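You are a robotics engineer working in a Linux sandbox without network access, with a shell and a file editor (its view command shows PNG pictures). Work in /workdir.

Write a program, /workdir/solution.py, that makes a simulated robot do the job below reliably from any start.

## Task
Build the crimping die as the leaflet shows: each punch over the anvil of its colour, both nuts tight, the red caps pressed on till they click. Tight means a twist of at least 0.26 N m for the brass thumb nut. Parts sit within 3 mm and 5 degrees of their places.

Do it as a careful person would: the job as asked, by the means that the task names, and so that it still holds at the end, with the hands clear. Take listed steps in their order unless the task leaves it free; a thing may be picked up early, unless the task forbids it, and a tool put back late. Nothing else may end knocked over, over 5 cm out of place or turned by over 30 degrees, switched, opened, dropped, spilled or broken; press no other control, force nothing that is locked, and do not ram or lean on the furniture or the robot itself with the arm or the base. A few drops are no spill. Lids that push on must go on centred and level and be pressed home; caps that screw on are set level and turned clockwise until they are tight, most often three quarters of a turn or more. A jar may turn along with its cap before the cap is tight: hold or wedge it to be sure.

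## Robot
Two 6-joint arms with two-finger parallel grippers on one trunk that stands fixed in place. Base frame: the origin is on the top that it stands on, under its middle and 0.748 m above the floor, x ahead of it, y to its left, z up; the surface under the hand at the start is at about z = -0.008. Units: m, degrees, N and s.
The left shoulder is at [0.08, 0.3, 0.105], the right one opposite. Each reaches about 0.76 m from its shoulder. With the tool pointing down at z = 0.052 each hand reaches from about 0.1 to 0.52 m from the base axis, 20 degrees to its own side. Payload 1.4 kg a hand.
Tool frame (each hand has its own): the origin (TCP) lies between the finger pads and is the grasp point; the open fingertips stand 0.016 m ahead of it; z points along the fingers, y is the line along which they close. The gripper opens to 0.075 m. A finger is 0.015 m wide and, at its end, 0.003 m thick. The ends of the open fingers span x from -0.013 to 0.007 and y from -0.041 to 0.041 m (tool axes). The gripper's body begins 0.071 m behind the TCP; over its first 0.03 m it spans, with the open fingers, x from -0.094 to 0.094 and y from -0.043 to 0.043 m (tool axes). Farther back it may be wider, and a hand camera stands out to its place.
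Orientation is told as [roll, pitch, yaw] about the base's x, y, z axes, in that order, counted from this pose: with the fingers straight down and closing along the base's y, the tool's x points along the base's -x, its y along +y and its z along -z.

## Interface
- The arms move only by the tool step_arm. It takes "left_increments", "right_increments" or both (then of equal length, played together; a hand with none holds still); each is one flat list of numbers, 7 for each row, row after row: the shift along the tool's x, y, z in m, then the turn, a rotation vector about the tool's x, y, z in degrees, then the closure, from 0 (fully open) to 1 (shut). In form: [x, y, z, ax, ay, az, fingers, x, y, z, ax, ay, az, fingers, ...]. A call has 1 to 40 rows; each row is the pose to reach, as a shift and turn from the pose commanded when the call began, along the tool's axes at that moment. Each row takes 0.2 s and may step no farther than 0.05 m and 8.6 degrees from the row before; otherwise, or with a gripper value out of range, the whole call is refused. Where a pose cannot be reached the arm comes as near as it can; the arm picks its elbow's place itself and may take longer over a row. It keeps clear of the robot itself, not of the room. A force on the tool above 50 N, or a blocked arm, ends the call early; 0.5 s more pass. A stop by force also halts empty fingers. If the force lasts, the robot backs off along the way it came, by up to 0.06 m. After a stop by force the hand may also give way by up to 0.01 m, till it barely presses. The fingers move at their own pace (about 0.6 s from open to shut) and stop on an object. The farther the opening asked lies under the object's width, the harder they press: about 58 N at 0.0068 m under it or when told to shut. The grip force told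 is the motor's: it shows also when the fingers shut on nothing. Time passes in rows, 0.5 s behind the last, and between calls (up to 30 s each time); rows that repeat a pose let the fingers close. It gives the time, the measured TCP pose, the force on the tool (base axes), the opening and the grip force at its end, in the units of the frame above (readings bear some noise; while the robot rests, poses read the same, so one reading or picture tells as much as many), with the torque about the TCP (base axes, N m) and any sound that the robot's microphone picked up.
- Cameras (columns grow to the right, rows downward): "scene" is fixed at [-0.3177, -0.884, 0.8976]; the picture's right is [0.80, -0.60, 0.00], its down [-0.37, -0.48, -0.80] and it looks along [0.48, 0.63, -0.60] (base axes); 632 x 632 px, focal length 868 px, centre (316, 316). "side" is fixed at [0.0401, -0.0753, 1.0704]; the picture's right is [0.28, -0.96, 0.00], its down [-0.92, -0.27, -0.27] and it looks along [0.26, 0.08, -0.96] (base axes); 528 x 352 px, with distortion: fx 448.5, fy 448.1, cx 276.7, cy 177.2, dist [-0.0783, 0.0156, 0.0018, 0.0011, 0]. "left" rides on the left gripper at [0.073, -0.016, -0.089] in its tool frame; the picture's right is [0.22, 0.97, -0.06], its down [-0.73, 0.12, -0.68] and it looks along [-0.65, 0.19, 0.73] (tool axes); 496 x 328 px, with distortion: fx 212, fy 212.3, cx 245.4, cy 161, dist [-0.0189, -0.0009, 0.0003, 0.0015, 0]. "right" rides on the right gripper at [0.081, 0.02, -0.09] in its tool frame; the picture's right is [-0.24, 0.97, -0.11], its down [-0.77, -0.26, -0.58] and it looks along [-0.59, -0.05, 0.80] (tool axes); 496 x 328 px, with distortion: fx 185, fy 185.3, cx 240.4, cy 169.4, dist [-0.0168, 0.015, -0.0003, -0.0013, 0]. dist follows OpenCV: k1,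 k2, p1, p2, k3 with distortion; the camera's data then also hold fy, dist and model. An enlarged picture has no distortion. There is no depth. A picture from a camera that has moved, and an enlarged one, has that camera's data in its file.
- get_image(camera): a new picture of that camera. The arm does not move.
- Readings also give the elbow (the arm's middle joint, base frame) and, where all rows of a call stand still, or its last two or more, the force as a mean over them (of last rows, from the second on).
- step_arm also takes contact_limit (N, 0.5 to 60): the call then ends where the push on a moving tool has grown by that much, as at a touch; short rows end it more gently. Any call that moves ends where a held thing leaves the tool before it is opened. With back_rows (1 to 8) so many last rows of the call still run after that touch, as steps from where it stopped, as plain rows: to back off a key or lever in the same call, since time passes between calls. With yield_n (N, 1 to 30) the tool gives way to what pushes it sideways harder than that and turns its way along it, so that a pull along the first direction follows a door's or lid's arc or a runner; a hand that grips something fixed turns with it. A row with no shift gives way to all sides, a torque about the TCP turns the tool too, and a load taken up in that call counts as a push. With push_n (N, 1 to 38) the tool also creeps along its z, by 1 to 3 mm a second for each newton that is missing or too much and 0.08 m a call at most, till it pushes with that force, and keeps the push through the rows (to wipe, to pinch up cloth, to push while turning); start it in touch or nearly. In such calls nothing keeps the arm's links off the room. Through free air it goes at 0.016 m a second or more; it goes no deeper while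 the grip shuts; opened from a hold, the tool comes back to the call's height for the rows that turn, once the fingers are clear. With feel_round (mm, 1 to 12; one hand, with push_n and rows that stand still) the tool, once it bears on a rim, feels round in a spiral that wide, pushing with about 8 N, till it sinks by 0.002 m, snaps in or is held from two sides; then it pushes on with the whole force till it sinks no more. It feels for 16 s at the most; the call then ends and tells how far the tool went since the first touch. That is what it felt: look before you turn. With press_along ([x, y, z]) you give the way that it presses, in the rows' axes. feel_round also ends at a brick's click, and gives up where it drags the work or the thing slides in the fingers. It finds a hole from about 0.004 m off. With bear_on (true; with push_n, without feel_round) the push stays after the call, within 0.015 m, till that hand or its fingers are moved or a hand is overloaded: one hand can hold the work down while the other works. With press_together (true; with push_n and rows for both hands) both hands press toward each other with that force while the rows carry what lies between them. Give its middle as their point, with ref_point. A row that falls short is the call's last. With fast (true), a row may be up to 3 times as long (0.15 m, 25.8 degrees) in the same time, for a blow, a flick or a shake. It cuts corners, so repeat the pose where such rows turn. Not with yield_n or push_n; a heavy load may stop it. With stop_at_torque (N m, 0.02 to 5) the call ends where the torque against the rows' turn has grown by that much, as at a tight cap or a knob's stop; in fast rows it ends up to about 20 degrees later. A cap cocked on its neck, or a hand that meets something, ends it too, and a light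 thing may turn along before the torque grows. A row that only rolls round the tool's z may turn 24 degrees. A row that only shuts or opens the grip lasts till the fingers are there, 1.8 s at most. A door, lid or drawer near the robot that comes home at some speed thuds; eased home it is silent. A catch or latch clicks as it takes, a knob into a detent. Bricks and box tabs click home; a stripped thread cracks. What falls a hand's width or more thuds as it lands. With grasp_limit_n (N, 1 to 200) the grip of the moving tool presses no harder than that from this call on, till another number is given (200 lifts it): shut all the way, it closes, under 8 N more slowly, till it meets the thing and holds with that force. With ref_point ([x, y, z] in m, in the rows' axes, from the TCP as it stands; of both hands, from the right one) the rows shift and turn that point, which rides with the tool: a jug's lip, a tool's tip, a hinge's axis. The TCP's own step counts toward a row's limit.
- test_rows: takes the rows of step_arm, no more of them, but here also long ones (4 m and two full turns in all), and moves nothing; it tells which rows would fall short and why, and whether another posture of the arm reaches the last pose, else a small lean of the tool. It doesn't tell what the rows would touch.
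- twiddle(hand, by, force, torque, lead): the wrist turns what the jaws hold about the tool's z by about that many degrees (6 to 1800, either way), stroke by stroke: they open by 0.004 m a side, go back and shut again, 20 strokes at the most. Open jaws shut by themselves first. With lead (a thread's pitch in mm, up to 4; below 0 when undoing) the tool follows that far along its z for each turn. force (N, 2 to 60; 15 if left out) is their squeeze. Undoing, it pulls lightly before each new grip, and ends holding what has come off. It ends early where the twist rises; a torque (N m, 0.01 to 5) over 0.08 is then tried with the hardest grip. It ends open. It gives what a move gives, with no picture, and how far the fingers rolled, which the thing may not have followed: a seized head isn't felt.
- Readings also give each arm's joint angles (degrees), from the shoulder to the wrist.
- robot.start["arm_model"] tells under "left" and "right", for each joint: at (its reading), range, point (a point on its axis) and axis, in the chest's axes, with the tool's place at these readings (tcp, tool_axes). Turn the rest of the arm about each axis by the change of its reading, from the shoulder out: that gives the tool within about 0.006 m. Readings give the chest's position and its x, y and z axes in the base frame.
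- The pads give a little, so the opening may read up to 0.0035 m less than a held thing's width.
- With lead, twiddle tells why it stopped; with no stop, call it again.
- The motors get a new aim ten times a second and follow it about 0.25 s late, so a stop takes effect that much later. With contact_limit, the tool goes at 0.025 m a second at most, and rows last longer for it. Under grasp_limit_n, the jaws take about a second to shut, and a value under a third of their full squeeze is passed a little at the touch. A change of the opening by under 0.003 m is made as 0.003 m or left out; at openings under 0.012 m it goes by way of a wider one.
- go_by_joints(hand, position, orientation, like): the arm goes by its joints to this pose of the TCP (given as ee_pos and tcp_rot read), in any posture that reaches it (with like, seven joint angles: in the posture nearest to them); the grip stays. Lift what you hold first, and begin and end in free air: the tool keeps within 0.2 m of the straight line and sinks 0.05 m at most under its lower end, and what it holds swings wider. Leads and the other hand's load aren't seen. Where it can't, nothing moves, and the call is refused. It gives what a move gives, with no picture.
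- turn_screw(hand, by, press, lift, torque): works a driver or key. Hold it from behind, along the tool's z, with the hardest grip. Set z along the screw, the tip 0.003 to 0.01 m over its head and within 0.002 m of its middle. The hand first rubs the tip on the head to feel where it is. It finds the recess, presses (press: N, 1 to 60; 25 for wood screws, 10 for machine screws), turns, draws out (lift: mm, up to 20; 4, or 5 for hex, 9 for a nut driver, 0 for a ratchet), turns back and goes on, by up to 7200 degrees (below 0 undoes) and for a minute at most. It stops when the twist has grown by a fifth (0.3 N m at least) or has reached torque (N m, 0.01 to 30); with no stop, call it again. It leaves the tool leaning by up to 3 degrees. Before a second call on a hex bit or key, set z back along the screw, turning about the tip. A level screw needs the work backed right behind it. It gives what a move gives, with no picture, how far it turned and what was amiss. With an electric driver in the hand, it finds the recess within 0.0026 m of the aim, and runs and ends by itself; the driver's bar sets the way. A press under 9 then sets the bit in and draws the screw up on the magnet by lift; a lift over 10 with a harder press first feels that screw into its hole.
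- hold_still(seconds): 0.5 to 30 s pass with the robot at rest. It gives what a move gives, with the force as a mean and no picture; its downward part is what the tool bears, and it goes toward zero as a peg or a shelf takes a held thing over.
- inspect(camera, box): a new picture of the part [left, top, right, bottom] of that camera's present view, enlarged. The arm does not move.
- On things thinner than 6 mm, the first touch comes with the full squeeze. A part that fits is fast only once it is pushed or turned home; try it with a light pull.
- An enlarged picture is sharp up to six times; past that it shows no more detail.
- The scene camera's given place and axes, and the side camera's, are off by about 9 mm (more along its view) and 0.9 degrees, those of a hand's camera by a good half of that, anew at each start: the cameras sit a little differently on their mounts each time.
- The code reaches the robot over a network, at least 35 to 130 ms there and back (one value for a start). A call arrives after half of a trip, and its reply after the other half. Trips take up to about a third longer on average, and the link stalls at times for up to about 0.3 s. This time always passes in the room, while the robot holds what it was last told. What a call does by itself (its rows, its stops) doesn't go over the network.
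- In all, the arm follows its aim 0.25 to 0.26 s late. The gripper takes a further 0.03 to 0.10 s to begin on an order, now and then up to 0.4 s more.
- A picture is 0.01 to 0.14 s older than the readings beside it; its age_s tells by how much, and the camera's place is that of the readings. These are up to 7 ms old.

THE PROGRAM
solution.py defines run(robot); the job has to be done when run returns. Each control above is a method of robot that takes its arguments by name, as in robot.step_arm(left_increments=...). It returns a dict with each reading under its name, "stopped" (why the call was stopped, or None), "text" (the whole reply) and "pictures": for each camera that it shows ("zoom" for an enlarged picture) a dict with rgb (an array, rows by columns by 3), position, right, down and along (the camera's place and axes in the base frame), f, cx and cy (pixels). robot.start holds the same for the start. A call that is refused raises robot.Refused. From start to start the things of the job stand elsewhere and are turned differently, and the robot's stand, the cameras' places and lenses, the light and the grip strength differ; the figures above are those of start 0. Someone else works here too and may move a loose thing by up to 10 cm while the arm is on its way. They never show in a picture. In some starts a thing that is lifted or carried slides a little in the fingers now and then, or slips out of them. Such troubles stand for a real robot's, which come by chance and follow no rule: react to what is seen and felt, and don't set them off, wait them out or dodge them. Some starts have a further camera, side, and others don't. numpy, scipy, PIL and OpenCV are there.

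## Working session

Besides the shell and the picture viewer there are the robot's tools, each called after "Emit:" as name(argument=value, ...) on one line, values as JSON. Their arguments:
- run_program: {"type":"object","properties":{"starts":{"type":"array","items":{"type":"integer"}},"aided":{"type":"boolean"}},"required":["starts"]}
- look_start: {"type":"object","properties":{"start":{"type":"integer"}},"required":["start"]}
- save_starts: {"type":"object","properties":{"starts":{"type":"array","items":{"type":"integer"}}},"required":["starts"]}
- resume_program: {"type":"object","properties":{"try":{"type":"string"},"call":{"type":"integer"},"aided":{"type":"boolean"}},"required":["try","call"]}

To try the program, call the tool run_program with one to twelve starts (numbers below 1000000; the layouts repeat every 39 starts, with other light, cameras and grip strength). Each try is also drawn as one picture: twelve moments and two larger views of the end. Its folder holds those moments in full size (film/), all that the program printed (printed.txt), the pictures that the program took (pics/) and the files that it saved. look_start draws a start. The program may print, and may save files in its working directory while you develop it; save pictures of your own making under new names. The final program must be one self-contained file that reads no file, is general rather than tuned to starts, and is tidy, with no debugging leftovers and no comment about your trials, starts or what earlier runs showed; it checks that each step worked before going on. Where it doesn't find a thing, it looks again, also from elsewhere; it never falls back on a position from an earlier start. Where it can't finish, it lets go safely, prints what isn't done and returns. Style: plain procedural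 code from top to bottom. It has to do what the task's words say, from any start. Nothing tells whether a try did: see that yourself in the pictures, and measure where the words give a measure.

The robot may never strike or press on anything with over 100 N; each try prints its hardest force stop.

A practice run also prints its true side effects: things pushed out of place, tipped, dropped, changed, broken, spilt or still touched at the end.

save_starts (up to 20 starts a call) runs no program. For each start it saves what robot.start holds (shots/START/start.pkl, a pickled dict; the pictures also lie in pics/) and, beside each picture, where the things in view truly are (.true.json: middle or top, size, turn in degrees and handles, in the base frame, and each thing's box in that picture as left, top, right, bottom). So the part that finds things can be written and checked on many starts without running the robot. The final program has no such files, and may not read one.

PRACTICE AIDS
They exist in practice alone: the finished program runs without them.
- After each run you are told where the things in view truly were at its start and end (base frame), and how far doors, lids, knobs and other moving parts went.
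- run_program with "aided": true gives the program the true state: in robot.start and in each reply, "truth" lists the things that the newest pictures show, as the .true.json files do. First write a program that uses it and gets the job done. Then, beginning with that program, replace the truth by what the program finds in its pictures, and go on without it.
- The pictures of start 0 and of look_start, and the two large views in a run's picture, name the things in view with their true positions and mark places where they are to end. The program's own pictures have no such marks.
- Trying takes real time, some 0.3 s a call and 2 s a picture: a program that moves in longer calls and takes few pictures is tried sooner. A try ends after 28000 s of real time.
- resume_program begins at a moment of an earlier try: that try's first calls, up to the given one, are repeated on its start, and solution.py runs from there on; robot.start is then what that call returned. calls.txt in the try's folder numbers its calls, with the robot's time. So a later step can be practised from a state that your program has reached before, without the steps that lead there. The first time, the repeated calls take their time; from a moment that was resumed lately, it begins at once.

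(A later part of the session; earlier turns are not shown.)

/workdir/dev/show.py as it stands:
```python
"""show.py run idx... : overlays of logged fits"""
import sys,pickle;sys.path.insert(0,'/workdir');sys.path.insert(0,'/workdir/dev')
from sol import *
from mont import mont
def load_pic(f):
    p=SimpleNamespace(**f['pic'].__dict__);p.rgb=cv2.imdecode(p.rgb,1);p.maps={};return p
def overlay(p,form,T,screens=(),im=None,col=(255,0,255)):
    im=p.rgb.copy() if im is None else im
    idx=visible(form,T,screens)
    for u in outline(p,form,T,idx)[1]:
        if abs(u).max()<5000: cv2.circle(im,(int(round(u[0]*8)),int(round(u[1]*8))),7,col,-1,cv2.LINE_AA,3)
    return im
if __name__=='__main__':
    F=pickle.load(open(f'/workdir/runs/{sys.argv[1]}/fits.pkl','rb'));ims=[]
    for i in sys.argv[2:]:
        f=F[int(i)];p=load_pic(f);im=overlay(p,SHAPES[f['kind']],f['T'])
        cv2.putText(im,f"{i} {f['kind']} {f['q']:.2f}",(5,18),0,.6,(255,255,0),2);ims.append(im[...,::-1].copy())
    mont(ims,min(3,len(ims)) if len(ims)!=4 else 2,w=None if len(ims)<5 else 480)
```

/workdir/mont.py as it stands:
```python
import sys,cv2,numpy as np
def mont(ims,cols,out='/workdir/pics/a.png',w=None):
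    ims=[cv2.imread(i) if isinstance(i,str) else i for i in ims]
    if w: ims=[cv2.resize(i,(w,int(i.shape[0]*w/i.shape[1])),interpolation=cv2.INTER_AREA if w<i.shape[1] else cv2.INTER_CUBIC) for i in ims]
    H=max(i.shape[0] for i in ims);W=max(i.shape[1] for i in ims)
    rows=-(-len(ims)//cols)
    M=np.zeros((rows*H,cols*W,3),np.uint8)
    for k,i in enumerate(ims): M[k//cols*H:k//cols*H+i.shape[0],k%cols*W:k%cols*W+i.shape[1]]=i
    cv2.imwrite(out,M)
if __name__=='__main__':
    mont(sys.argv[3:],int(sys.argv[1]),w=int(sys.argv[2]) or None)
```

```bash
cd /workdir; cat src/e_calibrate.py src/f_survey.py
```

```text
# ---------------------------------------------------------------- calibration

def note_sighting(pic, fit, mark):
    """Keeps a fitted pose for the calibration; mark numbers what was seen, -1 is the fingers."""
    T = scaled(1 / norm(fit.T[:3, 0])) @ fit.T
    arm = lever(inv(fit.T) @ inv(lens(pic.hand)))
    play_in_joints = np.diag(np.square([0.0004] * 3 + [0.0018] * 3)) * (1 if mark >= 0 else 0.3)
    spread = 0.5 * inv(fit.info) + arm @ play_in_joints @ arm.T
    S.sightings.append((pic.hand, pic.q, T, mark, inv(np.linalg.cholesky(spread))))


def adjust():
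    """Fits the arms' errors, the parts' scale and the marks' places to all sightings. Gives how far each is off."""
    hands, qs, seen, mark, whiten = (np.array(column) for column in zip(*S.sightings))
    n, unseen = len(ERROR_SPREAD), inv(seen)

    def misses(x):
        expected = np.empty_like(seen)
        for k, hand in enumerate(SIDE):
            mine, errors = hands == hand, x[k * n:k * n + n]
            T = inv(true_tool(hand, qs[mine], errors)) @ flat(*x[2 * n + 1:].reshape(-1, 3)[mark[mine]].T)
            T[mark[mine] < 0] = np.eye(4)
            expected[mine] = inv(lens(hand, errors)) @ T
        expected[mark >= 0, :3, 3] /= 1 + x[2 * n]
        return (whiten @ vec(unseen @ expected)[..., None])[..., 0]

    places = np.ravel([np.r_[thing.pose[:2, 3], yaw_of(thing.pose)] for thing in S.marks])
    x = np.r_[S.errors["left"], S.errors["right"], S.scale - 1, places]
    stiffness = np.r_[1 / np.r_[ERROR_SPREAD, ERROR_SPREAD, 0.05] ** 2, 0 * places]
    for tolerance in (300, 60, 20, 8, 4, 4):
        r = misses(x)
        J = np.array([(misses(x + nudge) - r).ravel() for nudge in 1e-6 * np.eye(len(x))]).T / 1e-6
        w = np.repeat(1 / (1 + (r ** 2).sum(1) / tolerance ** 2), 6)
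        x = x - np.linalg.solve((J.T * w) @ J + np.diag(stiffness + 1), (J.T * w) @ r.ravel() + stiffness * x)
    S.errors, S.scale = {"left": x[:n], "right": x[n:2 * n]}, 1 + x[2 * n]
    for thing, place in zip(S.marks, x[2 * n + 1:].reshape(-1, 3)):
        thing.pose = flat(*place)
    return norm(misses(x), axis=1)


def postures_seeing(hand, point, near, far, count=6000):
    """Random postures whose camera has the point well in view, clear of the fingers."""
    qs = S.random.uniform(JOINT_LOW + 0.05, JOINT_HIGH - 0.05, (count, 6))
    toward = point[:2] - foot(hand)[:2, 3]
    qs[:, 0] = np.arctan2(toward[1], toward[0]) + S.random.uniform(-1.2, 1.2, count)
    qs[:, 1], qs[:, 4] = S.random.uniform(-0.6, 1.2, count), qs[:, 4] * 0.55
    qs[:, 3] = S.random.uniform(0.2, 1.5, count)
    qs[:, 2] = np.pi - qs[:, 1] - qs[:, 3] - S.random.uniform(-0.2, 1.0, count)
    C = true_tool(hand, qs) @ lens(hand)
    x, y, z = (inv(C) @ np.r_[point, 1]).T[:3]
    good = (z > near) & (z < far) & (abs(x) < 0.6 * z) & (y < -0.05 * z) & (y > -0.5 * z)
    return qs[good & (joint_room(qs) > 3) & (C[:, 2, 3] - point[2] > 0.4 * z)]


def go_to_see(hand, point, qs):
    """Takes the first of these postures that is free and has the point in plain view."""
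    if not (len(qs) and park(OTHER[hand])):
        return False
    sight_lines = np.linspace((true_tool(hand, qs) @ lens(hand))[:, :3, 3], point, 20, axis=1)[:, :-4]
    qs = qs[np.argsort(distance_to(obstacles(hand, S.things), sight_lines, np.zeros(16)) < 0.01, kind="stable")][:150]
    blocks = obstacles(hand) + [upright_block(0, 0, 2, 2, OVER_ALL)]
    return any(travel(hand, q) for q in qs[clearance(hand, qs, blocks, opening(hand), load_of(hand)) > 0.015][:10])


def fit_mark(pic, kind, pose, doubt):
    """Fits a large part in one picture from a rough pose, whatever the arm's errors."""
    form, screens, pic = SHAPES[kind], [finger_screen(pic, 0.003)], SimpleNamespace(**{**vars(pic), "maps": {}})
    starts = inv(eye(pic)) @ pose @ turn(2, np.radians([-8, -4, 0, 4, 8])) @ scaled(S.scale)
    T = max((slide_search(pic, form, T, doubt * pic.f / max(T[2, 3], 0.1), 2, screens) for T in starts), key=lambda r: r[0])[1]
    fit = fit_edges(pic, form, fit_edges(pic, form, T, 14, screens, within(10, 0.6)).T, 6, screens)
    fit.pose, fit.pic, pic.maps = eye(pic) @ fit.T @ scaled(1 / S.scale), pic, {}
    fit.good = fit.quality > 0.6 and fit.shown > 0.5
    return fit


def sight_mark(hand, rolls):
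    """Looks at the newest mark from another side with each of these rolls of the wrist. Gives the fits."""
    mark, fits, missed = S.marks[-1], [], 0
    far = np.clip(norm(mark.pose[:2, 3] - foot(hand)[:2, 3]) - 0.22, 0.36, 0.45)
    for roll in list(rolls) * 3:
        qs = postures_seeing(hand, middle_of(mark), 0.15, far)
        if go_to_see(hand, middle_of(mark), qs[np.argsort(abs(qs[:, 5] - roll) + S.random.uniform(0, 0.5, len(qs)))]):
            doubt = 0.04 if len(fits) < 4 else 0.015
            pic = picture_of(hand, corners_of(mark), doubt / 2)
            fit = pic and fit_mark(pic, mark.kind, mark.pose, doubt)
            missed = 0 if fit and fit.good else missed + 1
            if not missed:
                fits.append(fit)
                note_sighting(pic, fit, len(S.marks) - 1)
                adjust()
        if len(fits) == len(rolls) or missed == 3:
            break
    return fits


def sight_fingers(hand):
    """Adds where the camera sees its own fingertips to the calibration."""
    for gap in (0.04, 0.075):
        set_fingers(hand, gap)
        tips = np.array([[0, g * gap / 2, z] for g in (-1, 1) for z in (0.016, -0.025)])
        pic = picture_of(hand, apply(tool_now(hand), tips), 0.012)
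        form, T, _ = finger_screen(pic)
        fit = fit_edges(pic, form, slide_search(pic, form, T, 16, 1)[1], 6, (), within(5, 1.2))
        if fit.quality > 0.6:
            note_sighting(pic, fit, -1)


def same_way(pose, other):
    """The half turn, if any, that makes a pose face about as the other does."""
    return turn(2, np.pi * (pose[:3, 0] @ other[:3, 0] < 0))


def face_pins(fits):
    """Turns the shoe round if its pins show better on its other side."""
    poses = [S.shoe.pose, S.shoe.pose @ turn(2, np.pi)]
    scores = np.zeros(2)
    for fit in fits:
        screens = [finger_screen(fit.pic)]
        scores += [slide_search(fit.pic, shape(PINS), fit.T @ same_way(fit.pose, pose), 1, 0, screens)[0] for pose in poses]
        fit.pic.maps = {}
    S.shoe.pose = poses[scores.argmax()]


def calibrate_on(mark, first_fits, near):
    """Adds many views of a mark by both hands, the near one first and last, to the calibration.
    Gives their fits, or None if they disagree, as when the mark is moved meanwhile."""
    if not first_fits:
        return None
    mark.pose = on_bench(first_fits[0].pose)
    S.marks.append(mark)
    for fit in first_fits:
        flip = same_way(fit.pose, mark.pose)
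        note_sighting(fit.pic, SimpleNamespace(T=fit.T @ flip, info=lever(flip).T @ fit.info @ lever(flip)), len(S.marks) - 1)
    adjust()
    rolls = np.linspace(-1.9, 1.9, 9)
    first = sight_mark(near, rolls[::2])
    if len(first) < 4:
        return None
    between, last = sight_mark(OTHER[near], rolls), sight_mark(near, rolls[1::2])
    fits = first + between + last
    return fits if len(last) >= 3 and (adjust()[-len(fits):] > 8).sum() < 3 else None


def calibrate(pictures):
    """Finds both arms' errors on the shoe; a hand that can't see it well takes the plate or the bridge."""
    S.marks, S.sightings = [], []
    fits = rough_fits(pictures, "shoe")
    near = fits and nearer_hand(fits[0].pose[:3, 3])
    fits = calibrate_on(S.shoe, fits, near)
    if not fits:
        return False
    if sum(fit.pic.hand != near for fit in fits) < 6:
        seen = {kind: rough_fits(pictures, kind) for kind in ("plate", "bridge")}
        kind = min(seen, key=lambda kind: norm((seen[kind][0].pose - foot(OTHER[near]))[:2, 3]) if seen[kind] else 9)
        if not calibrate_on(SimpleNamespace(kind=kind), seen[kind], OTHER[near]):
            return False
    for hand in SIDE:
        park(hand)
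        sight_fingers(hand)
    adjust()
    face_pins(fits)
    return True


# ---------------------------------------------------------------- finding things

GREEN, GREY, GLARE, YELLOW, RED, BLUE, COIL, UNSEEN = range(8)
KINDS_BY_HUE = {(GREY,): ("black anvil", "black punch", "collar"), (GREY, GLARE): ("shoe", "guide", "bridge"),
                (YELLOW, GLARE): ("gold anvil", "gold punch", "nut"), (YELLOW,): ("block",),
                (RED,): ("cap",), (BLUE,): ("plate",), (COIL,): ("spring",)}
KIT = [kind for kind in SHAPES if kind != "shoe"] + list(ROUND)
HUES = {kind: hue for hue, kinds in KINDS_BY_HUE.items() for kind in kinds}


def wide_picture(hand):
    """What the hand camera sees beyond its fingers, pieced together from enlarged pictures."""
    height, width = S.cameras[hand]["rgb"].shape[:2]
    tiles = [take_picture(hand, [left, top, left + 0.375 * width, top + 0.375 * height])
             for top in (0, 0.28 * height) for left in np.linspace(0, 0.625 * width, 3)]
    pic = SimpleNamespace(**vars(tiles[1]))
    first = np.array([-tile.centre * pic.f / tile.f for tile in tiles])
    last = np.array([(tile.size - 1 - tile.centre) * pic.f / tile.f for tile in tiles])
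    pic.centre = -np.array([first[::3, 0].max(), first[:3, 1].max()])
    pic.size = ([last[2::3, 0].min(), last[3:, 1].min()] + pic.centre).astype(int)
    total = 0
    for tile in tiles:
        k = pic.f / tile.f
        fade = np.outer(*[np.bartlett(n + 2)[1:-1] for n in tile.size[::-1]]).astype(np.float32)
        laid = cv2.warpAffine(np.dstack([tile.rgb, fade]), np.c_[k * np.eye(2), pic.centre - k * tile.centre],
                              tuple(pic.size.tolist()), flags=cv2.INTER_CUBIC, borderMode=cv2.BORDER_REPLICATE)
        weight = laid[..., 3:] ** 4
        total += np.dstack([laid[..., :3] * weight, weight])
    pic.rgb = np.clip(total[..., :3] / total[..., 3:] + 0.5, 0, 255).astype(np.uint8)
    return pic


def silhouette(pic, form, T):
    """The pixels that a shape covers when it stands at T in the camera's frame."""
    mask = np.zeros(pic.size[::-1], np.uint8)
    for corners in form.corners:
        u = np.clip(project(pic, apply(T, corners)), -9999, 9999)
        cv2.fillConvexPoly(mask, cv2.convexHull(np.round(u).astype(np.int32)), 1)
    return mask


def morph(mask, operation, size):
    return cv2.morphologyEx(mask.astype(np.uint8), operation, cv2.getStructuringElement(cv2.MORPH_ELLIPSE, (size, size)))


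def hues(pic):
    """Each pixel's colour class, with the fingers as the measure of grey. Springs are green but ridged."""
    if "hues" not in pic.maps:
        smooth = cv2.GaussianBlur(pic.rgb.astype(np.float32), (0, 0), 1)
        own = silhouette(pic, *finger_screen(pic)[:2])
        red, green, blue = np.log((smooth + 4) / (np.median(smooth[own > 0], axis=0) + 4)).transpose(2, 0, 1)
        r, b = red - green, blue - green
        hue = np.select([morph(own, cv2.MORPH_DILATE, 15) > 0, (r > 0.3) & (r > -3 * b), (b < -0.1) & (r - b > 0.27),
                         smooth[..., :2].min(2) > 215, (b > 0.2) & (r < -0.1), r < -0.25],
                        [UNSEEN, RED, YELLOW, GLARE, BLUE, GREEN], GREY)
        ridges = abs(green - cv2.GaussianBlur(green, (0, 0), 3)) > 0.06
        ridges &= morph(hue == GREEN, cv2.MORPH_ERODE, 11) > 0
        hue[(morph(morph(ridges, cv2.MORPH_CLOSE, 17), cv2.MORPH_OPEN, 7) > 0) & (hue == GREEN)] = COIL
        pic.maps["hues"] = hue.astype(np.uint8)
    return pic.maps["hues"]


def crop(pic, point, radius):
    """The part of a picture round a point in its view."""
    P = apply(inv(eye(pic)), point)
    half = radius * pic.f * norm(P) / P[2] ** 2
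    low, high = (np.clip(project(pic, P) + g * half, 0, pic.size).astype(int) for g in (-1, 1))
    window = np.s_[low[1]:high[1], low[0]:high[0]]
    return SimpleNamespace(hand=pic.hand, q=pic.q, gap=pic.gap, rgb=pic.rgb[window], f=pic.f,
                           centre=pic.centre - low, size=high - low, maps={"hues": hues(pic)[window]})


ARM_FOOT = shape([box(48, 103, 0, 10), cone(40, 40, 10, 70)], step=50)
MAST_FOOT = shape([cone(61, 61, 0, 45)], step=50)


def patches(pic, kinds, things):
    """Patches on the bench in these kinds' colours that none of the things accounts for."""
    view, found = inv(eye(pic)), []
    feet = np.array([(mount(hand, S.errors[hand]) @ foot(hand))[:2, 3] for hand in SIDE])
    known = [(ARM_FOOT, flat(*at)) for at in feet] + [(MAST_FOOT, np.eye(4))]
    known += [(SHAPES[thing.kind], pose_of(thing) @ scaled(S.scale)) for thing in things]
    taken = sum(silhouette(pic, form, view @ T) * ((view @ T)[2, 3] > 0.1) for form, T in known)
    free, bench = morph(taken, cv2.MORPH_DILATE, 7) == 0, morph(hues(pic) == GREEN, cv2.MORPH_DILATE, 15)
    for hue in {HUES[kind] for kind in kinds}:
        mask = morph(np.isin(hues(pic), hue) & free, cv2.MORPH_OPEN, 3)
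        for contour in cv2.findContours(mask, cv2.RETR_LIST, cv2.CHAIN_APPROX_NONE)[0]:
            u = contour[:, 0]
            if cv2.contourArea(contour, True) < -100 and bench[u[:, 1], u[:, 0]].mean() > 0.5:
                at, sides, angle = cv2.minAreaRect(on_plane(pic, u, 0.02)[:, :2].astype(np.float32) * 1000)
                ray = np.r_[at, 20] / 1000 - eye(pic)[:3, 3]
                found.append(SimpleNamespace(
                    pic=pic, hue=hue, at=np.array(at) / 1000, sides=np.sort(sides) / 1000, ray=ray / ray[2],
                    slant=norm(ray[:2] / ray[2]), yaw=np.radians(angle + 90 * (sides[1] > sides[0]))))
    return [patch for patch in found if patch.slant < 1.3 and inside(pic, project(pic, apply(view, np.r_[patch.at, 0.02])))]


def on_bench(pose, rest=np.eye(4)):
    pose = pose @ inv(rest)
    return flat(pose[0, 3], pose[1, 3], yaw_of(pose)) @ rest


def upright(thing):
    return thing.rest[2, 2] > 0.99


def lying(rest, millimetres=(5, 5, 1.2), degrees=(0.5, 0.5, 6)):
    """The prior for a thing that rests on the bench so."""
    return lever(rest).T @ within(millimetres, degrees) @ lever(rest)


def guesses(patch, kinds):
    """The few things, each in its best pose, that look most like the patch."""
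    pic, options = crop(patch.pic, np.r_[patch.at, 0.02], patch.sides[1] / 2 + 0.03), []
    view = inv(eye(pic))
    per_metre = pic.f / norm(apply(view, np.r_[patch.at, 0.02]))
    for kind in (kind for kind in kinds if HUES[kind] == patch.hue):
        form = SHAPES[kind]
        for rest in rests_of(kind):
            size = np.ptp(apply(rest, np.vstack(form.corners)), axis=0)
            sides = np.sort(size[:2])
            if (patch.sides < 0.6 * sides).any() or (patch.sides > 1.25 * sides + size[2] * patch.slant + 0.008).any():
                continue
            if kind in ROUND and abs(rest[2, 2]) > 0.9:
                turns = [0]
            elif sides[1] > 0.05:
                turns = np.add.outer([0, 180], [-12, -6, 0, 6, 12]).ravel() + 90 * (size[1] > size[0])
            else:
                turns = range(0, 180 if abs(rest[2, 2]) > 0.9 else 360, 15)
            at = patch.at + patch.ray[:2] * (min(0.75 * size[2], 0.04) - 0.02)
            score, T = max((slide_search(pic, form, view @ flat(*at, patch.yaw + np.radians(a)) @ scaled(S.scale) @ rest,
                                         (0.006 + 0.3 * form.radius) * per_metre, 1 + (form.radius > 0.05),
                                         [finger_screen(pic)]) for a in turns), key=lambda option: option[0])
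            options.append((score + 0.05 * (rest[2, 2] == 1), kind, scaled(S.scale) @ rest @ scaled(1 / S.scale), T))
    things = []
    for score, kind, rest, T in sorted(options, key=lambda option: -option[0])[:4]:
        middle = SHAPES[kind].middle
        at = on_plane(pic, project(pic, apply(T, middle)), apply(rest, middle * S.scale)[2])
        if score > 0.15:
            pose = flat(*at[:2], yaw_of(eye(pic) @ T @ inv(rest))) @ rest
            things.append(SimpleNamespace(kind=kind, rest=rest, pose=pose))
    return things


def colour_share(fit, kind):
    mask = silhouette(fit.pic, SHAPES[kind], fit.T) > 0
    seen = hues(fit.pic)[mask]
    return np.isin(seen, HUES[kind]).sum() / max((seen != UNSEEN).sum(), 1)


def judge(thing, pictures):
    """Refines a guess in the nearest pictures that show its place, and scores it up to 1; 0 if none does."""
    fits = []
    for pic in sorted(pictures, key=lambda pic: norm(eye(pic)[:3, 3] - middle_of(thing))):
        P = apply(inv(eye(pic)), middle_of(thing))
        if len(fits) < 4 and norm(P) < 0.62 and inside(pic, project(pic, P)):
            part = crop(pic, middle_of(thing), SHAPES[thing.kind].radius + 0.016)
            fit = fit_thing(part, thing, 0.007, lying(thing.rest, (5, 5, 8 if thing.kind == "block" else 1.5)))
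            if fit.shown > 0.5:
                fit.score = fit.quality * min(1, colour_share(fit, thing.kind) / 0.3)
                fits.append(fit)
    if not fits:
        return 0.0
    fits.sort(key=lambda fit: -fit.score)
    thing.pose = on_bench(fits[0].pose, thing.rest)
    return max(np.mean([fit.score for fit in fits[:3]]), 0.01)


def missing():
    kinds = list(KIT)
    for thing in S.things[1:]:
        kinds.remove(thing.kind)
    return kinds


def find_things(pictures):
    """Adds the missing things that the pictures show to the known ones."""
    while missing():
        wanted, tried, options = sorted(set(missing())), [], []
        for patch in sorted((p for pic in pictures for p in patches(pic, wanted, S.things)), key=lambda p: p.slant):
            near = [score for hue, at, score in tried if norm(at - patch.at) < 0.02 and (hue == patch.hue or score > 0.8)]
            things = guesses(patch, wanted) if len(near) < 3 and max(near, default=0) <= 0.8 else []
            if things:
                options += [(judge(thing, pictures), thing) for thing in things]
                tried.append((patch.hue, patch.at, max(score for score, _ in options[-len(things):])))
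        count = len(S.things)
        S.dbg=getattr(S,'dbg',[])+options
        for score, thing in sorted(options, key=lambda option: -option[0] - 0.12 * upright(option[1])):
            gaps = [distance_to(blocks_of(other), middle_of(thing)[None, None], np.zeros(1))[0] for other in S.things]
            apart = min(gaps) > 0.004 and min(gaps[count:], default=1) > 0.025
            if score > (0.5 if upright(thing) or thing.kind == "spring" else 0.6) and thing.kind in missing() and apart:
                S.things.append(thing)
        if len(S.things) == count:
            break


def bare_bench(pictures, points):
    """Which of these points of the bench top are seen to be bare."""
    count = 0
    for pic in pictures:
        u = project(pic, apply(inv(eye(pic)), points))
        count += inside(pic, u) & (sample((hues(pic) == GREEN).astype(np.float32), u) > 0.5)
    return count > 1


def find_room(pictures, margin):
    """Blocks for the leaflet and the wall behind it, from the notch that it cuts into the bench's far side."""
    x, y = np.meshgrid(np.arange(0.2, 0.8, 0.004), np.arange(-0.8, 0.8, 0.004), indexing="ij")
    bare = bare_bench(pictures, np.dstack([x, y, 0 * x])).astype(np.float32)
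    offsets, options = np.dstack([*np.mgrid[-70:71, -70:71], np.zeros((141, 141))]) * 0.004, []
    for yaw in np.radians(np.arange(-30, 31)):
        deep, aside, _ = apply(turn(2, -yaw), offsets).transpose(2, 0, 1)
        for half in np.arange(0.17, 0.245, 0.01):
            outside = np.maximum(-deep, abs(aside) - half)
            notch = (np.tanh(outside / 0.002) * (abs(outside) < 0.025) * (deep < 0.025)).astype(np.float32)
            match = cv2.filter2D(bare - 0.5, -1, notch / abs(notch).sum(), borderType=cv2.BORDER_CONSTANT) * (x > 0.33)
            options.append((match.max(), flat(x.flat[match.argmax()], y.flat[match.argmax()], yaw), half))
    _, pose, half = max(options, key=lambda option: option[0])
    S.dbg_bare=bare,pose,half
    size = np.array([0.8 * half + margin, half + 0.008 + 4 * margin, 0.1 + margin])
    return [(pose @ turn(1, np.radians(-54)) @ shift(0.8 * half, 0, -0.1), size, 0.0),
            (pose @ shift(0.66), np.array([0.5 + margin, 2, 2]), 0.0)]


def likeliest_pose(pic, kind):
    """The pose in which a large part's outline best meets the picture's edges, tried wherever its colour shows."""
    view, options = inv(eye(pic)), [(0, np.eye(4))]
    pic = crop(pic, apply(eye(pic), np.array([0, 0, 1.0])), 9)
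    for x, y in np.mgrid[-0.33:0.34:0.06, -0.33:0.34:0.06].reshape(2, -1).T + eye(pic)[:2, 3]:
        P = apply(view, np.array([[x, y, 0.02]]) + ring(0.035, 0))
        u = project(pic, P).astype(int)
        if inside(pic, u).all() and np.isin(hues(pic)[u[:, 1], u[:, 0]], HUES[kind]).mean() > 0.2:
            options += [slide_search(pic, SHAPES[kind], view @ flat(x, y, yaw) @ scaled(S.scale), 0.035 * pic.f / P[0, 2], 3)
                        for yaw in np.radians(np.arange(0, 180, 9))]
    return on_bench(eye(pic) @ max(options, key=lambda option: option[0])[1])


def rough_fits(pictures, kind):
    """The fits of a large part in all pictures that show it at the same place, best first."""
    sides = SHAPES[kind].size[1::-1]
    fits = [fit_mark(pic, kind, flat(*patch.at, patch.yaw), 0.025) for pic in pictures for patch in patches(pic, [kind], [])
            if (patch.sides > 0.7 * sides).all() and (patch.sides < 2 * sides).all()]
    if not any(fit.good and fit.quality > 0.75 for fit in fits):
        fits += [fit_mark(pic, kind, likeliest_pose(pic, kind), 0.015) for pic in pictures]
    fits = sorted((fit for fit in fits if fit.good), key=lambda fit: -fit.quality * fit.shown)
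    return [fit for fit in fits if norm((fit.pose - fits[0].pose)[:2, 3]) < 0.07]


def sweep(attempt):
    """Wide pictures of all the bench round both arms, from other places at each attempt."""
    pictures, (lift, bend) = [], [(0, 82), (14, 62), (-14, 92)][attempt % 3]
    for hand, side in SIDE.items():
        park(OTHER[hand])
        for facing, swings in ((1, np.arange(-62, 130, 31)), (-1, np.arange(108, -60, -31))):
            for swing in swings + 8 * (attempt % 3):
                if travel(hand, np.radians([swing * side, lift, bend, 85, -14 * facing * side, 112 * facing * side])):
                    pictures.append(wide_picture(hand))
    return pictures


def survey():
    """Calibrates the arms and finds the shoe, the parts and what stands about. False if that fails."""
    for attempt in range(5):
        S.errors, S.scale, S.things = {hand: np.zeros(len(ERROR_SPREAD)) for hand in SIDE}, 1.0, []
        pictures = sweep(0) + (sweep(attempt) if attempt % 3 == 2 else [])
        S.room = find_room(pictures, 0.04)
        if calibrate(pictures):
            break
    else:
        return False
    S.room, S.things = find_room(pictures, 0), [S.shoe]
    spots = np.mgrid[0.1:0.55:0.02, -0.55:0.56:0.02, 0:1].reshape(3, -1).T
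    S.spots = spots[bare_bench(pictures, spots[:, None] + ring(0.06, 0)).mean(1) > 0.8]
    find_things(pictures)
    for attempt in (1, 2):
        if missing():
            find_things(sweep(attempt))
    return True


def loose_things():
    return [thing for thing in S.things[1:] if not any(thing is job.thing for job in S.steps)]


def search(thing):
    """Looks anew for a thing and its neighbours: round its last place, then all over the bench."""
    point, count = middle_of(thing) * [1, 1, 0], len(S.things)
    S.things = [other for other in S.things if other is not thing]
    S.litter_height, pictures, near = OVER_ALL, [], nearer_hand(point)
    for hand in (near, near, near, OTHER[near], near):
        qs = postures_seeing(hand, point, 0.2, 0.4)
        rays = unit((true_tool(hand, qs) @ lens(hand))[:, :3, 3] - point)
        if go_to_see(hand, point, qs[np.argsort(S.random.uniform(0, 0.4, len(qs)) - rays[:, 2])]):
            pictures.append(wide_picture(hand))
        if len(pictures) > 2:
            neighbours = [other for other in loose_things() if norm(middle_of(other) - point) < 0.12]
            gone = [other for other in neighbours if 0 < judge(other, pictures) < 0.45]
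            S.things = [other for other in S.things if not any(other is one for one in gone)]
            find_things(pictures)
        if len(S.things) >= count:
            break
    for attempt in (0, 1):
        if len(S.things) < count:
            find_things(sweep(attempt))
    S.litter_height = OVER_PARTS
```

```bash
cd /workdir; cat src/i_assemble.py; cat dev/harness.py; cat dev/brief.sh; cat build.py; cat dev/ed.py
```

```text
# ---------------------------------------------------------------- building the die

# For each kind: what it sits on, its seat there (y, z), the height at which it
# first touches, and how far from its middle the holes or corners that must meet lie.
SEATS = {"anvil": ("shoe", 0, 12, 20, 10), "guide": ("shoe", PIN_ROW, 20, 29, PIN), "collar": ("shoe", 0, 20, 100, 0),
         "spring": ("shoe", 0, 38, 100, 0), "plate": ("shoe", 0, 72, 100, PILLAR), "punch": ("plate", 0, -14.3, 16, 7),
         "bridge": ("plate", 0, 16, 42, STUD), "nut": ("plate", 0, 34, 42, 0), "cap": ("shoe", 0, 92, 100, 0)}
TIGHT = 0.26


def step(kind, x=0):
    base, y, z, entry, arm = SEATS[kind.split()[-1]]
    over_pillars = max(entry, 100 if base == "shoe" else 28)
    return SimpleNamespace(kind=kind, base=base, at=np.array([x, y, z]) * S.scale / 1000, arm=arm / 1000, thing=None,
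                           depth=(entry - z) * S.scale / 1000, rise=(over_pillars - z) * S.scale / 1000 + HOVER)


def leaflet_steps():
    return [step("black anvil", -POCKET), step("gold anvil", POCKET), step("guide"),
            step("collar", -PILLAR), step("collar", PILLAR), step("spring", -PILLAR), step("spring", PILLAR),
            step("plate"), step("black punch", -POCKET), step("gold punch", POCKET), step("bridge"),
            step("nut", -STUD), step("nut", STUD), step("cap", -PILLAR), step("cap", PILLAR)]


def base_of(job):
    return next(thing for thing in S.things if thing.kind == job.base)


def seat_of(job):
    return base_of(job).pose @ shift(*job.at)


def move_die(pose):
    """The shoe is found to be at this pose, and what is built on it goes along."""
    change = pose @ inv(S.shoe.pose)
    for thing in [S.shoe] + [job.thing for job in S.steps if job.thing]:
        thing.pose = change @ thing.pose


def search_die(hand):
    """Looks for the die, which is not where it was."""
    S.litter_height, fits = OVER_ALL + 0.02, []
    for _ in range(5):
        point = S.shoe.pose[:3, 3]
        if not fits and go_to_see(hand, point, postures_seeing(hand, point, 0.25, 0.45)):
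            fits = rough_fits([wide_picture(hand)], "shoe")
    if fits:
        move_die(on_bench(fits[0].pose @ same_way(fits[0].pose, S.shoe.pose)))
    S.litter_height = OVER_PARTS


def sight_die(hand):
    """Checks that the die is about where it was, and takes its place from this hand's view."""
    fit = look_at(hand, S.shoe, 0.008, within([5, 5, 1.5], [0.4, 0.4, 3]))
    if fit.quality > 0.6:
        move_die(on_bench(fit.pose))
    return fit.quality > 0.6


def measure_seat(hand, job):
    """Finds the seat closely, as this hand sees it from where it is now."""
    move_die(on_bench(S.shoe.pose))
    fit = look_at(hand, S.shoe, 0.002, within(1.5, 0.4))
    if fit.quality < 0.6:
        return False
    move_die(fit.pose)
    base = base_of(job)
    if base is not S.shoe:
        fit = fit_thing(fit.pic, base, 0, within([0.6, 0.6, 0.3], [0.3, 0.2, 0.5]))
        base.pose = fit.pose
    ends = apply(seat_of(job), np.array([[g * job.arm, 0, job.depth] for g in (-1, 1)]))
    pic = picture_of(hand, ends, 0.018)
    if pic:
        fit = fit_thing(pic, base, 0, inv(inv(fit.info) + inv(within(0.2, 0.03))))
        if base is S.shoe:
            move_die(fit.pose)
        base.pose = fit.pose
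    return True


def height_over(job, thing):
    return (inv(seat_of(job)) @ pose_of(thing))[2, 3]


def hover(hand, job):
    """Brings the held part over its seat. Gives the turn on the seat in which it is to go, or None."""
    for _ in range(4):
        tool = inv(S.in_hand[hand])
        cost, seat = best_turn(hand, job.kind, seat_of(job), tool, job.rise, opening(hand) + SPARE_TO_LEAVE, obstacles(hand))
        way_round, qs = inv(seat_of(job)) @ seat, descent(hand, seat @ tool, job.rise)[:, 0]
        if cost == np.inf or not holding(hand):
            return None
        if admitted(hand, qs) and travel(hand, qs[-1]):
            if not sight_die(hand):
                search_die(hand)
            elif measure_held(hand):
                above = up(seat_of(job) @ way_round, np.array([job.rise, job.depth + HOVER]))
                if through(hand, above @ inv(S.in_hand[hand]), 0.012):
                    return way_round
        back_out(hand, job)
    return None


def back_out(hand, job):
    """Lifts the held part straight off its seat, if it is on or over it."""
    x, y, z = (inv(seat_of(job)) @ pose_of(S.held[hand]))[:3, 3]
    if np.hypot(x, y) < 0.02 and z < job.rise - 0.004:
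        push(hand, 0)
        move_by(hand, job.rise - z)


def insert(hand, job):
    """Brings the held part home on its seat and lets go of it there."""
    for _ in range(3):
        way_round = hover(hand, job)
        if way_round is None:
            return False
        if measure_held(hand) and measure_seat(hand, job):
            mouth = seat_of(job) @ way_round @ shift(z=job.depth)
            if job.kind == "cap":
                home = enter(hand, mouth, 0.001) and press_on(hand)
            elif job.kind == "nut":
                home = enter(hand, mouth, 0.001) and start_nut(hand, job)
            else:
                home = enter(hand, mouth, 0.0025) and slide_home(hand, job)
            if home or not holding(hand):
                let_go(hand, job.rise - height_over(job, S.held[hand]) + 0.004)
                return True
        back_out(hand, job)
    return False


def seated(hand, job, thing):
    """Looks whether the part sits in its place."""
    thing.pose = seat_of(job) @ shift(z=0.005 * (job.kind == "nut"))
    fit = look_at(hand, thing, 0.002, within(2, 2))
    if fit.quality < 0.4 or norm((fit.pose - thing.pose)[:3, 3]) > 0.004 or tilt_of(fit.pose) > np.radians(6):
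        return False
    thing.pose = fit.pose if job.kind == "plate" else seat_of(job)
    return True


def enter(hand, mouth, depth):
    """Dabs the held part down on the mouth of its seat, aiming anew each time, till it sinks in by depth."""
    hold = S.in_hand[hand]
    lead = vec(inv(tool_now(hand) @ hold) @ tool_aimed(hand) @ hold)
    for n in range(18):
        trial = n < 2
        aside = 0.0004 * np.sqrt(max(n - 4, 0)) * np.array([np.cos(2.4 * n), np.sin(2.4 * n)])
        aims = mouth @ shift(*aside, np.array([0.011, 0.004] if trial else [0.007, -0.0045]))
        if not through(hand, aims @ unvec(lead) @ inv(hold)):
            return False
        miss = vec(inv(tool_now(hand) @ hold) @ aims[1])
        if not trial and miss[2] > depth - 0.0045:
            return True
        lead += miss * (0.75 - 0.25 * n if trial else np.array([0.5, 0.5, 0, 0, 0, 0.5]))
    return False


def push(hand, newtons):
    """Bears straight down on what the hand touches, by leading each joint as its stiffness asks."""
    q = joints_now(hand)
    q = q - jacobian(hand, q)[2] * newtons / STIFFNESS
    return play(hand, links(hand, joint_line(hand, joints_aimed(hand), q, 0.004, 1.5))[3])


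def slide_home(hand, job):
    """Lowers the entered part onto its seat."""
    thing, down, stuck = S.held[hand], -seat_of(job)[:3, 2], 0
    while stuck < 3:
        before = height_over(job, thing)
        if before < 0.0015:
            return True
        if not glide(hand, shift(*down * (0.003 if stuck else min(before + 0.002, 0.02))) @ tool_aimed(hand), 0.004):
            break
        stuck = stuck + 1 if height_over(job, thing) > before - 0.001 else 0
        if stuck and norm(lead_now(hand)[:3]) > 0.012:
            break
    return False


def press_on(hand):
    """Presses the held cap harder and harder till it is heard to click."""
    for newtons in (4, 8, 12, 16, 20, 24, 28, 32, 36, 40):
        push(hand, newtons)
        if "heard: snap" in S.reading["text"]:
            break
    clicked = "heard: snap" in S.reading["text"]
    push(hand, 0)
    return clicked


def start_nut(hand, job):
    """Gives the held nut its first part of a turn on the stud."""
    seat = seat_of(job)
    tools = seat @ turn(2, -np.radians(np.arange(0, 181, 7.5))) @ inv(seat) @ tool_aimed(hand)
    qs = joints_for(hand, tools)
    good = (joint_room(qs) > 3) & (joint_room(joints_for(hand, up(tools, 0.026))) > 0)
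    good &= clearance(hand, qs, obstacles(hand), opening(hand) + SPARE_TO_LEAVE) > 0.002
    return follow(hand, tools[:max(1, np.argmin(np.r_[good, False]))])


def plan_strokes(nut):
    """The hand and the clockwise row of tool poses that turn the nut farthest in one grip."""
    options, count = [], 48
    for hand in SIDE:
        blocks = obstacles(hand, [nut], parked=True)
        for grip in grips_of("nut"):
            tools = nut.pose @ turn(2, -np.arange(count) * 2 * np.pi / count) @ grip.tool
            qs = joints_for(hand, tools)
            good = (joint_room(qs) > 3) & (joint_room(joints_for(hand, up(tools, 0.026))) > 0)
            good[good] = clearance(hand, qs[good], blocks, grip.width + 0.011) > 0.002 if good.any() else []
            joined = good & np.roll(good, -1) & (norm(np.roll(qs, -1, 0) - qs, axis=1) < 0.5)
            for first in np.flatnonzero(joined & ~np.roll(joined, 1)):
                length = np.argmin(np.roll(joined, -first))
                options.append((length / (1 + 0.1 * grip.cost), hand, np.roll(tools, -first, 0)[:length + 1]))
    return max(options, key=lambda option: option[0])[1:] if options else (None, None)


def twist(hand):
    """The clockwise torque of the wrist, by how far it lags behind its command."""
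    return STIFFNESS[5] * (joints_now(hand) - joints_aimed(hand))[5]


def tighten(job):
    """Runs the nut down its stud stroke by stroke, then draws it tight."""
    nut = job.thing
    hand, stroke = plan_strokes(nut)
    if hand is None or not (admitted(hand, joints_for(hand, stroke[::2])) and park(OTHER[hand])):
        return False
    wide = grips_of("nut")[0].width + 0.011
    stroke = inv(nut.pose) @ stroke
    S.closure[hand] = 1 - wide / 0.075
    if not travel(hand, joints_for(hand, up(nut.pose @ stroke[0], 0.026))):
        return False
    if not (sight_die(hand) and measure_seat(hand, job)):
        search_die(hand)
        return False
    stroke = seat_of(job) @ shift(z=0.001) @ stroke
    tight = close_in(hand, up(stroke[0], np.array([0.021, 0.006, 0])))
    stroke = up(stroke, (tool_aimed(hand) - stroke[0])[2, 3])
    tight = tight and run_down(hand, stroke, wide) and draw_tight(hand, stroke, wide)
    push(hand, 0)
    set_fingers(hand, wide)
    move_by(hand, 0.026)
    return tight


def run_down(hand, stroke, wide):
    """Turns the nut, taking a new grip after each stroke, till it resists."""
    for _ in range(9 * 48 // (len(stroke) - 1)):
        set_fingers(hand, 0)
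        if opening(hand) < 0.5 * wide:
            return False
        if not follow(hand, stroke[1:], stop_at_torque=0.15) or twist(hand) > 0.3:
            return True
        if not (set_fingers(hand, wide) and follow(hand, stroke[-2::-1])):
            return False
    return False


def draw_tight(hand, stroke, wide):
    """Turns on in small steps till the twist is well over what is asked, or the fingers slip round."""
    k = norm(vec(inv(stroke) @ tool_now(hand))[:, 3:], axis=1).argmin()
    set_fingers(hand, wide)
    if not (through(hand, stroke[k::-1], 0.02) and glide(hand, stroke[1])):
        return False
    idle, twists = np.clip(twist(hand), 0.03, 0.15), [0, 0]
    set_fingers(hand, 0)
    for pose in np.vstack([tool_line(a, b, 1, 2.6) for a, b in zip(stroke[1:13], stroke[2:14])]):
        if min(twists[-2:]) > 2 * TIGHT or not follow(hand, [pose]):
            break
        twists.append(twist(hand) - idle)
    return sorted(twists)[-2] > 1.25 * TIGHT
import pickle, time, os
np.set_printoptions(suppress=True, precision=2, linewidth=170)
DEV = SimpleNamespace(calls=0, fits=[], truth=None, depth=0, job=None, quiet=0, n=0)
class Counted:
    def __init__(self, robot): self.robot = robot; self.start = robot.start; self.Refused = robot.Refused
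    def __getattr__(self, name):
        f = getattr(self.robot, name)
        def call(**k):
            try: r = f(**k)
            except self.Refused as e:
                log('REFUSED', name, e); raise
            DEV.calls += 1
            if r.get('truth'): DEV.truth = r['truth']
            extra = [l for l in r['text'].split('\n') if not l.startswith(('left_', 'right_', 'chest', 'time_s', 'left joints', 'right joints', 'every row'))] if name not in ('inspect', 'get_image') else []
            if extra: log('  TEXT', name, ' | '.join(extra)[:400])
            return r
        return call
def log(*a):
    with open('log.txt', 'a') as f: print(DEV.calls, *a, file=f)
def mm(T):
    v = vec(T); return np.r_[v[:3] * 1000, np.degrees(v[3:])]
def checkpoint(name):
    pickle.dump((DEV.calls, {k: v for k, v in S.__dict__.items() if k != 'robot' and not k.startswith('dbg')}), open(f'ck_{DEV.calls}.pkl', 'wb')); log('CHECKPOINT', name)
def restore(robot, path):
    DEV.calls, d = pickle.load(open(path, 'rb')); S.__dict__.update(d); S.robot = Counted(robot)
def packed(pic, ext='.png'):
    p = SimpleNamespace(**pic.__dict__); p.maps = {}; p.rgb = cv2.imencode(ext, pic.rgb)[1]; return p
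def _wrap_fit(f):
    def g(pic, thing, doubt, prior):
        before = pose_of(thing); fit = f(pic, thing, doubt, prior)
        if DEV.quiet: return fit
        held = any(t is thing for t in S.held.values())
        log(f'  fit#{len(DEV.fits)} {thing.kind}{" held" * held} q {fit.quality:.2f} shown {fit.shown:.2f}', mm(inv(before) @ fit.pose))
        DEV.fits.append(dict(pic=packed(pic), kind=thing.kind, T=fit.T, held=held, eye=eye(pic), lens=lens(pic.hand), before=before, scale=S.scale, q=fit.quality,
                             truth=DEV.truth, call=DEV.calls, others=[(t.kind, pose_of(t)) for t in S.things if t is not thing]))
        return fit
    return g
fit_thing = _wrap_fit(fit_thing)
def around(name, before=None, after=None):
    if name not in globals(): return
    f = globals()[name]
    def g(*a, **k):
        if before: before(*a)
        r = f(*a, **k)
        if after: after(r, *a)
        return r
    globals()[name] = g
for _n in 'travel follow take insert hover enter seated slide_home press_on start_nut tighten run_down draw_tight set_down calibrate sight_die measure_seat measure_held admitted plan_stopover park plan_righting'.split():
    around(_n, after=lambda r, *a, n=_n: (r is None or r is False or r is np.False_) and log('  FAILED', n))
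def at(hand):
    if S.held[hand] and DEV.job: log('   at', mm(inv(seat_of(DEV.job)) @ pose_of(S.held[hand]))[:3], 'lag %.1f' % (1000 * (tool_now(hand) - tool_aimed(hand))[2, 3]), S.reading[hand + '_ft_force'], opening(hand))
def thing_text(t): return '%s(%d,%d,%d%s)' % (t.kind, *middle_of(t)[:2] * 1000, np.degrees(yaw_of(t.pose @ inv(t.rest))), '' if upright(t) else ' tilt %d' % np.degrees(tilt_of(t.rest)))
def _ft0(pictures): DEV.quiet += 1; DEV.n = len(S.things); S.dbg = []; DEV.pre = pickle.dumps({k: v for k, v in S.__dict__.items() if k != 'robot'})
def _ft1(r, pictures):
    DEV.quiet -= 1; log('FOUND', [thing_text(t) + ' %.2f' % max([s for s, u in S.dbg if u is t], default=0) for t in S.things[DEV.n:]], 'missing', missing())
    pickle.dump(dict(S=pickle.loads(DEV.pre), pics=[packed(p) for p in pictures]), open(f'wide_{DEV.calls}.pkl', 'wb'))
around('find_things', _ft0, _ft1)
around('through', after=lambda r, hand, *a: at(hand))
for _n in ('slide_home', 'start_nut', 'push'): around(_n, after=lambda r, hand, *a: at(hand))
around('take', lambda p: log('JOB', thing_text(p.thing), p.hand, 'cost %.1f width %.1f lean %.0f' % (p.cost, p.grip.width * 1000, 180 - np.degrees(tilt_of(p.start @ p.grip.tool))), np.degrees(joints_for(p.hand, p.start @ p.grip.tool)).round()),
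       lambda r, p: log('  width', opening(p.hand), S.reading[p.hand + '_finger_force']))
def _sp(job): DEV.job = job; checkpoint('before ' + job.kind)
around('set_part', _sp)
around('search', lambda t: log('SEARCH', thing_text(t)))
around('search_die', lambda *a: log('SEARCH die'), lambda *a: log('  die', thing_text(S.shoe)))
around('set_down', lambda *a: log('SETDOWN'))
around('twist', after=lambda r, hand: log('   twist %.2f %.2f' % (r, S.reading[hand + '_ft_torque'][2]), opening(hand)))
around('draw_tight', lambda h, s, w: log('DRAW', h, len(s), 'lean %.0f' % (180 - np.degrees(tilt_of(s[0])))))
around('sight_shoe', after=lambda r, hand, rolls: log('  views', hand, [round(float(f.quality), 2) for f in r]))
around('calibrate', after=lambda r, f: log('CAL', len(f), thing_text(S.shoe), round(S.scale, 3), np.round(getattr(S, 'dbg_pins', 0), 1), np.round(getattr(S, 'dbg_miss', 0)).astype(int)))
def dump_fits(): pickle.dump(DEV.fits, open('fits.pkl', 'wb'))
_run = run
def run(robot):
    t0 = time.time()
    try: _run(Counted(robot))
    finally: dump_fits(); log('END', S.done, round(time.time() - t0), round(time.process_time()), round(S.reading['time_s']))
#!/bin/bash
for d in /workdir/runs/$1*; do echo "== $(basename $d)"; grep -E "${2:-FAILED|SEARCH|SETDOWN|END|REFUSED|TEXT|missing ...}" $d/log.txt | grep -v -E "torque grew|heard: snap$" | cut -c1-${3:-170} | head -${4:-25}; done
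"""build.py [devmain.py] : concatenates src/*.py (+ a dev main) into solution.py"""
import glob,sys
s=''.join(open(f).read() for f in sorted(glob.glob('/workdir/src/[a-z]_*.py')))
open('/workdir/dev/sol.py','w').write(s)
for a in sys.argv[1:]: s+='\n\n'+open(a).read()
open('/workdir/solution.py','w').write(s)
compile(s,'solution.py','exec')
import os;os.chdir('/workdir')
def sub(p,a,b,n=1):
    s=open(p).read();assert a in s,(p,a);open(p,'w').write(s.replace(a,b) if n==0 else s.replace(a,b,n))
def between(p,a,b,new):
    s=open(p).read();i=s.index(a);j=s.index(b,i) if b else len(s);open(p,'w').write(s[:i]+new+s[j:])
```

```bash
cd /workdir; for s in 2 11; do echo == $s; grep -n -B7 -A1 "FAILED hover" runs/032_start$s/log.txt | cut -c1-170; done; cat dev/offl.py; ls runs/032_start2 | head -40; du -sh runs; df -h . | tail -1
```

```text
== 2
146-466   fit#72 plate q 0.93 shown 0.80 [-0.78  0.37  1.23 -0.14  0.48  0.27]
147-466 CHECKPOINT before black punch
148-466 JOB black punch(397,163,113) left cost 1.5 width 20.9 lean 7 [-25.  25.  92.  60.  -1. -44.]
149-468   fit#73 black punch q 0.86 shown 1.00 [ 0.64 -0.43  0.36  0.19 -0.1   0.05]
150-470   fit#74 black punch q 0.85 shown 1.00 [-0.77  0.77  0.23  0.24 -0.31  0.26]
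151-476   fit#75 black punch held q 0.85 shown 0.73 [-0.2  -0.23  0.3  -0.32 -0.08  0.04]
152-477   width 0.02 59.2
153:477   FAILED hover
154-477   FAILED insert
--
157-485 SEARCH black punch(400,170,-45)
158-500 FOUND ['black punch(400,169,134) 0.71'] missing []
159-500 JOB black punch(400,169,134) left cost 1.5 width 20.9 lean 7 [-23.  25.  91.  59.   1. -25.]
160-502   fit#77 black punch q 0.87 shown 1.00 [ 0.09  1.37  0.32  0.16 -0.14  0.31]
161-504   fit#78 black punch q 0.83 shown 1.00 [-0.1  -0.26  0.06  0.24 -0.3   0.09]
162-510   fit#79 black punch held q 0.87 shown 0.73 [ 0.19  0.31  0.7   0.54 -0.11 -0.08]
163-511   width 0.02 59.2
164:511   FAILED hover
165-511   FAILED insert
--
168-519 SEARCH black punch(400,169,45)
169-533 FOUND ['black punch(398,167,-135) 0.86'] missing []
170-533 JOB black punch(398,167,-135) left cost 1.6 width 20.9 lean 7 [-19.  24.  93.  62.  10.  61.]
171-535   fit#81 black punch q 0.68 shown 1.00 [ 0.32 -0.56  0.92  0.07  0.92  0.17]
172-537   fit#82 black punch q 0.76 shown 1.00 [1.64 0.88 0.55 0.01 0.84 0.6 ]
173-543   fit#83 black punch held q 0.90 shown 0.68 [ 0.29 -0.39 -0.05 -0.62  0.47  0.14]
174-544   width 0.02 59.1
175:544   FAILED hover
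176-544   FAILED insert
== 11
5-242 FOUND ['block(483,-312,156) 0.96', 'plate(135,-178,70) 0.95', 'collar(180,-392,145) 0.95', 'collar(340,-413,168) 0.95', 'nut(235,230,122) 0.95', 'nut(374,-334,28) 0
6-242 CHECKPOINT before black anvil
7-242 JOB black anvil(256,60,104) right cost 1.4 width 15.2 lean 7 [ 58.  35.  81.  56.  -2. -44.]
8-244   fit#0 black anvil q 0.82 shown 1.00 [ 1.9   2.48 -0.68 -0.2   0.02 -0.19]
9-246   fit#1 black anvil q 0.83 shown 1.00 [ 0.25  0.08 -0.82 -0.23  0.03  0.02]
10-252   fit#2 black anvil held q 0.85 shown 0.71 [-0.25 -1.56  1.06 -1.64  0.24 -0.19]
11-253   width 0.0139 59.7
12:253   FAILED hover
13-253   FAILED insert
import sys,pickle,glob;sys.path[:0]=['/workdir','/workdir/dev']
from sol import *
from show import load_pic,overlay
from mont import mont
np.set_printoptions(suppress=True,precision=2,linewidth=170)
def mm(T):
    v = vec(T); return np.r_[v[:3] * 1000, np.degrees(v[3:])]
def fits(run): return pickle.load(open(f'/workdir/runs/{run}/fits.pkl','rb'))
def state(run,n=None):
    f=f'/workdir/runs/{run}/ck_{n}.pkl' if n else max(glob.glob(f'/workdir/runs/{run}/ck_*.pkl'),key=lambda s:int(s.split('_')[-1][:-4]))
    S.__dict__.update(pickle.load(open(f,'rb'))[1])
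def screens(f):
    sc=[(fingers(round(f['pic'].gap*2000)/2),inv(f['lens']),0.0008)]
    c=apply(f['T'],SHAPES[f['kind']].middle)
    for k,P in f['others']:
        T=inv(f['eye'])@P@scaled(f['scale']);a=apply(T,SHAPES[k].middle)
        if norm(unit(a)-unit(c))<SHAPES[k].radius/norm(a)+SHAPES[f['kind']].radius/norm(c): sc.append((SHAPES[k],T,0.0006))
    return sc
def resid_pic(f,k=2,gain=15):
    p=load_pic(f);form=SHAPES[f['kind']];idx=visible(form,f['T'],screens(f));P,u,n,l=outline(p,form,f['T'],idx);o,w=edge_offsets(p,u,n,2.5)
    im=cv2.resize(p.rgb,None,fx=k,fy=k,interpolation=cv2.INTER_CUBIC)[...,::-1].copy()
    for a,b,c,d in zip(u,n,o,w):
        if inside(p,a): A=(a+.5)*k-.5;cv2.line(im,tuple(A.round().astype(int).tolist()),tuple((A+b*c*gain).round().astype(int).tolist()),(255,0,255) if d>.5 else (0,255,255),1)
    return im
calls.txt
ck_246.pkl
ck_272.pkl
ck_297.pkl
ck_323.pkl
ck_352.pkl
ck_383.pkl
ck_412.pkl
ck_439.pkl
ck_466.pkl
ck_592.pkl
ck_620.pkl
ck_647.pkl
ck_753.pkl
ck_874.pkl
ck_907.pkl
film
film.png
fits.pkl
log.txt
pics
printed.txt
solution.py
wide_246.pkl
wide_500.pkl
wide_533.pkl
wide_566.pkl
3.9G	runs
/dev/vda        252G  5.3G   76G   7% /
```

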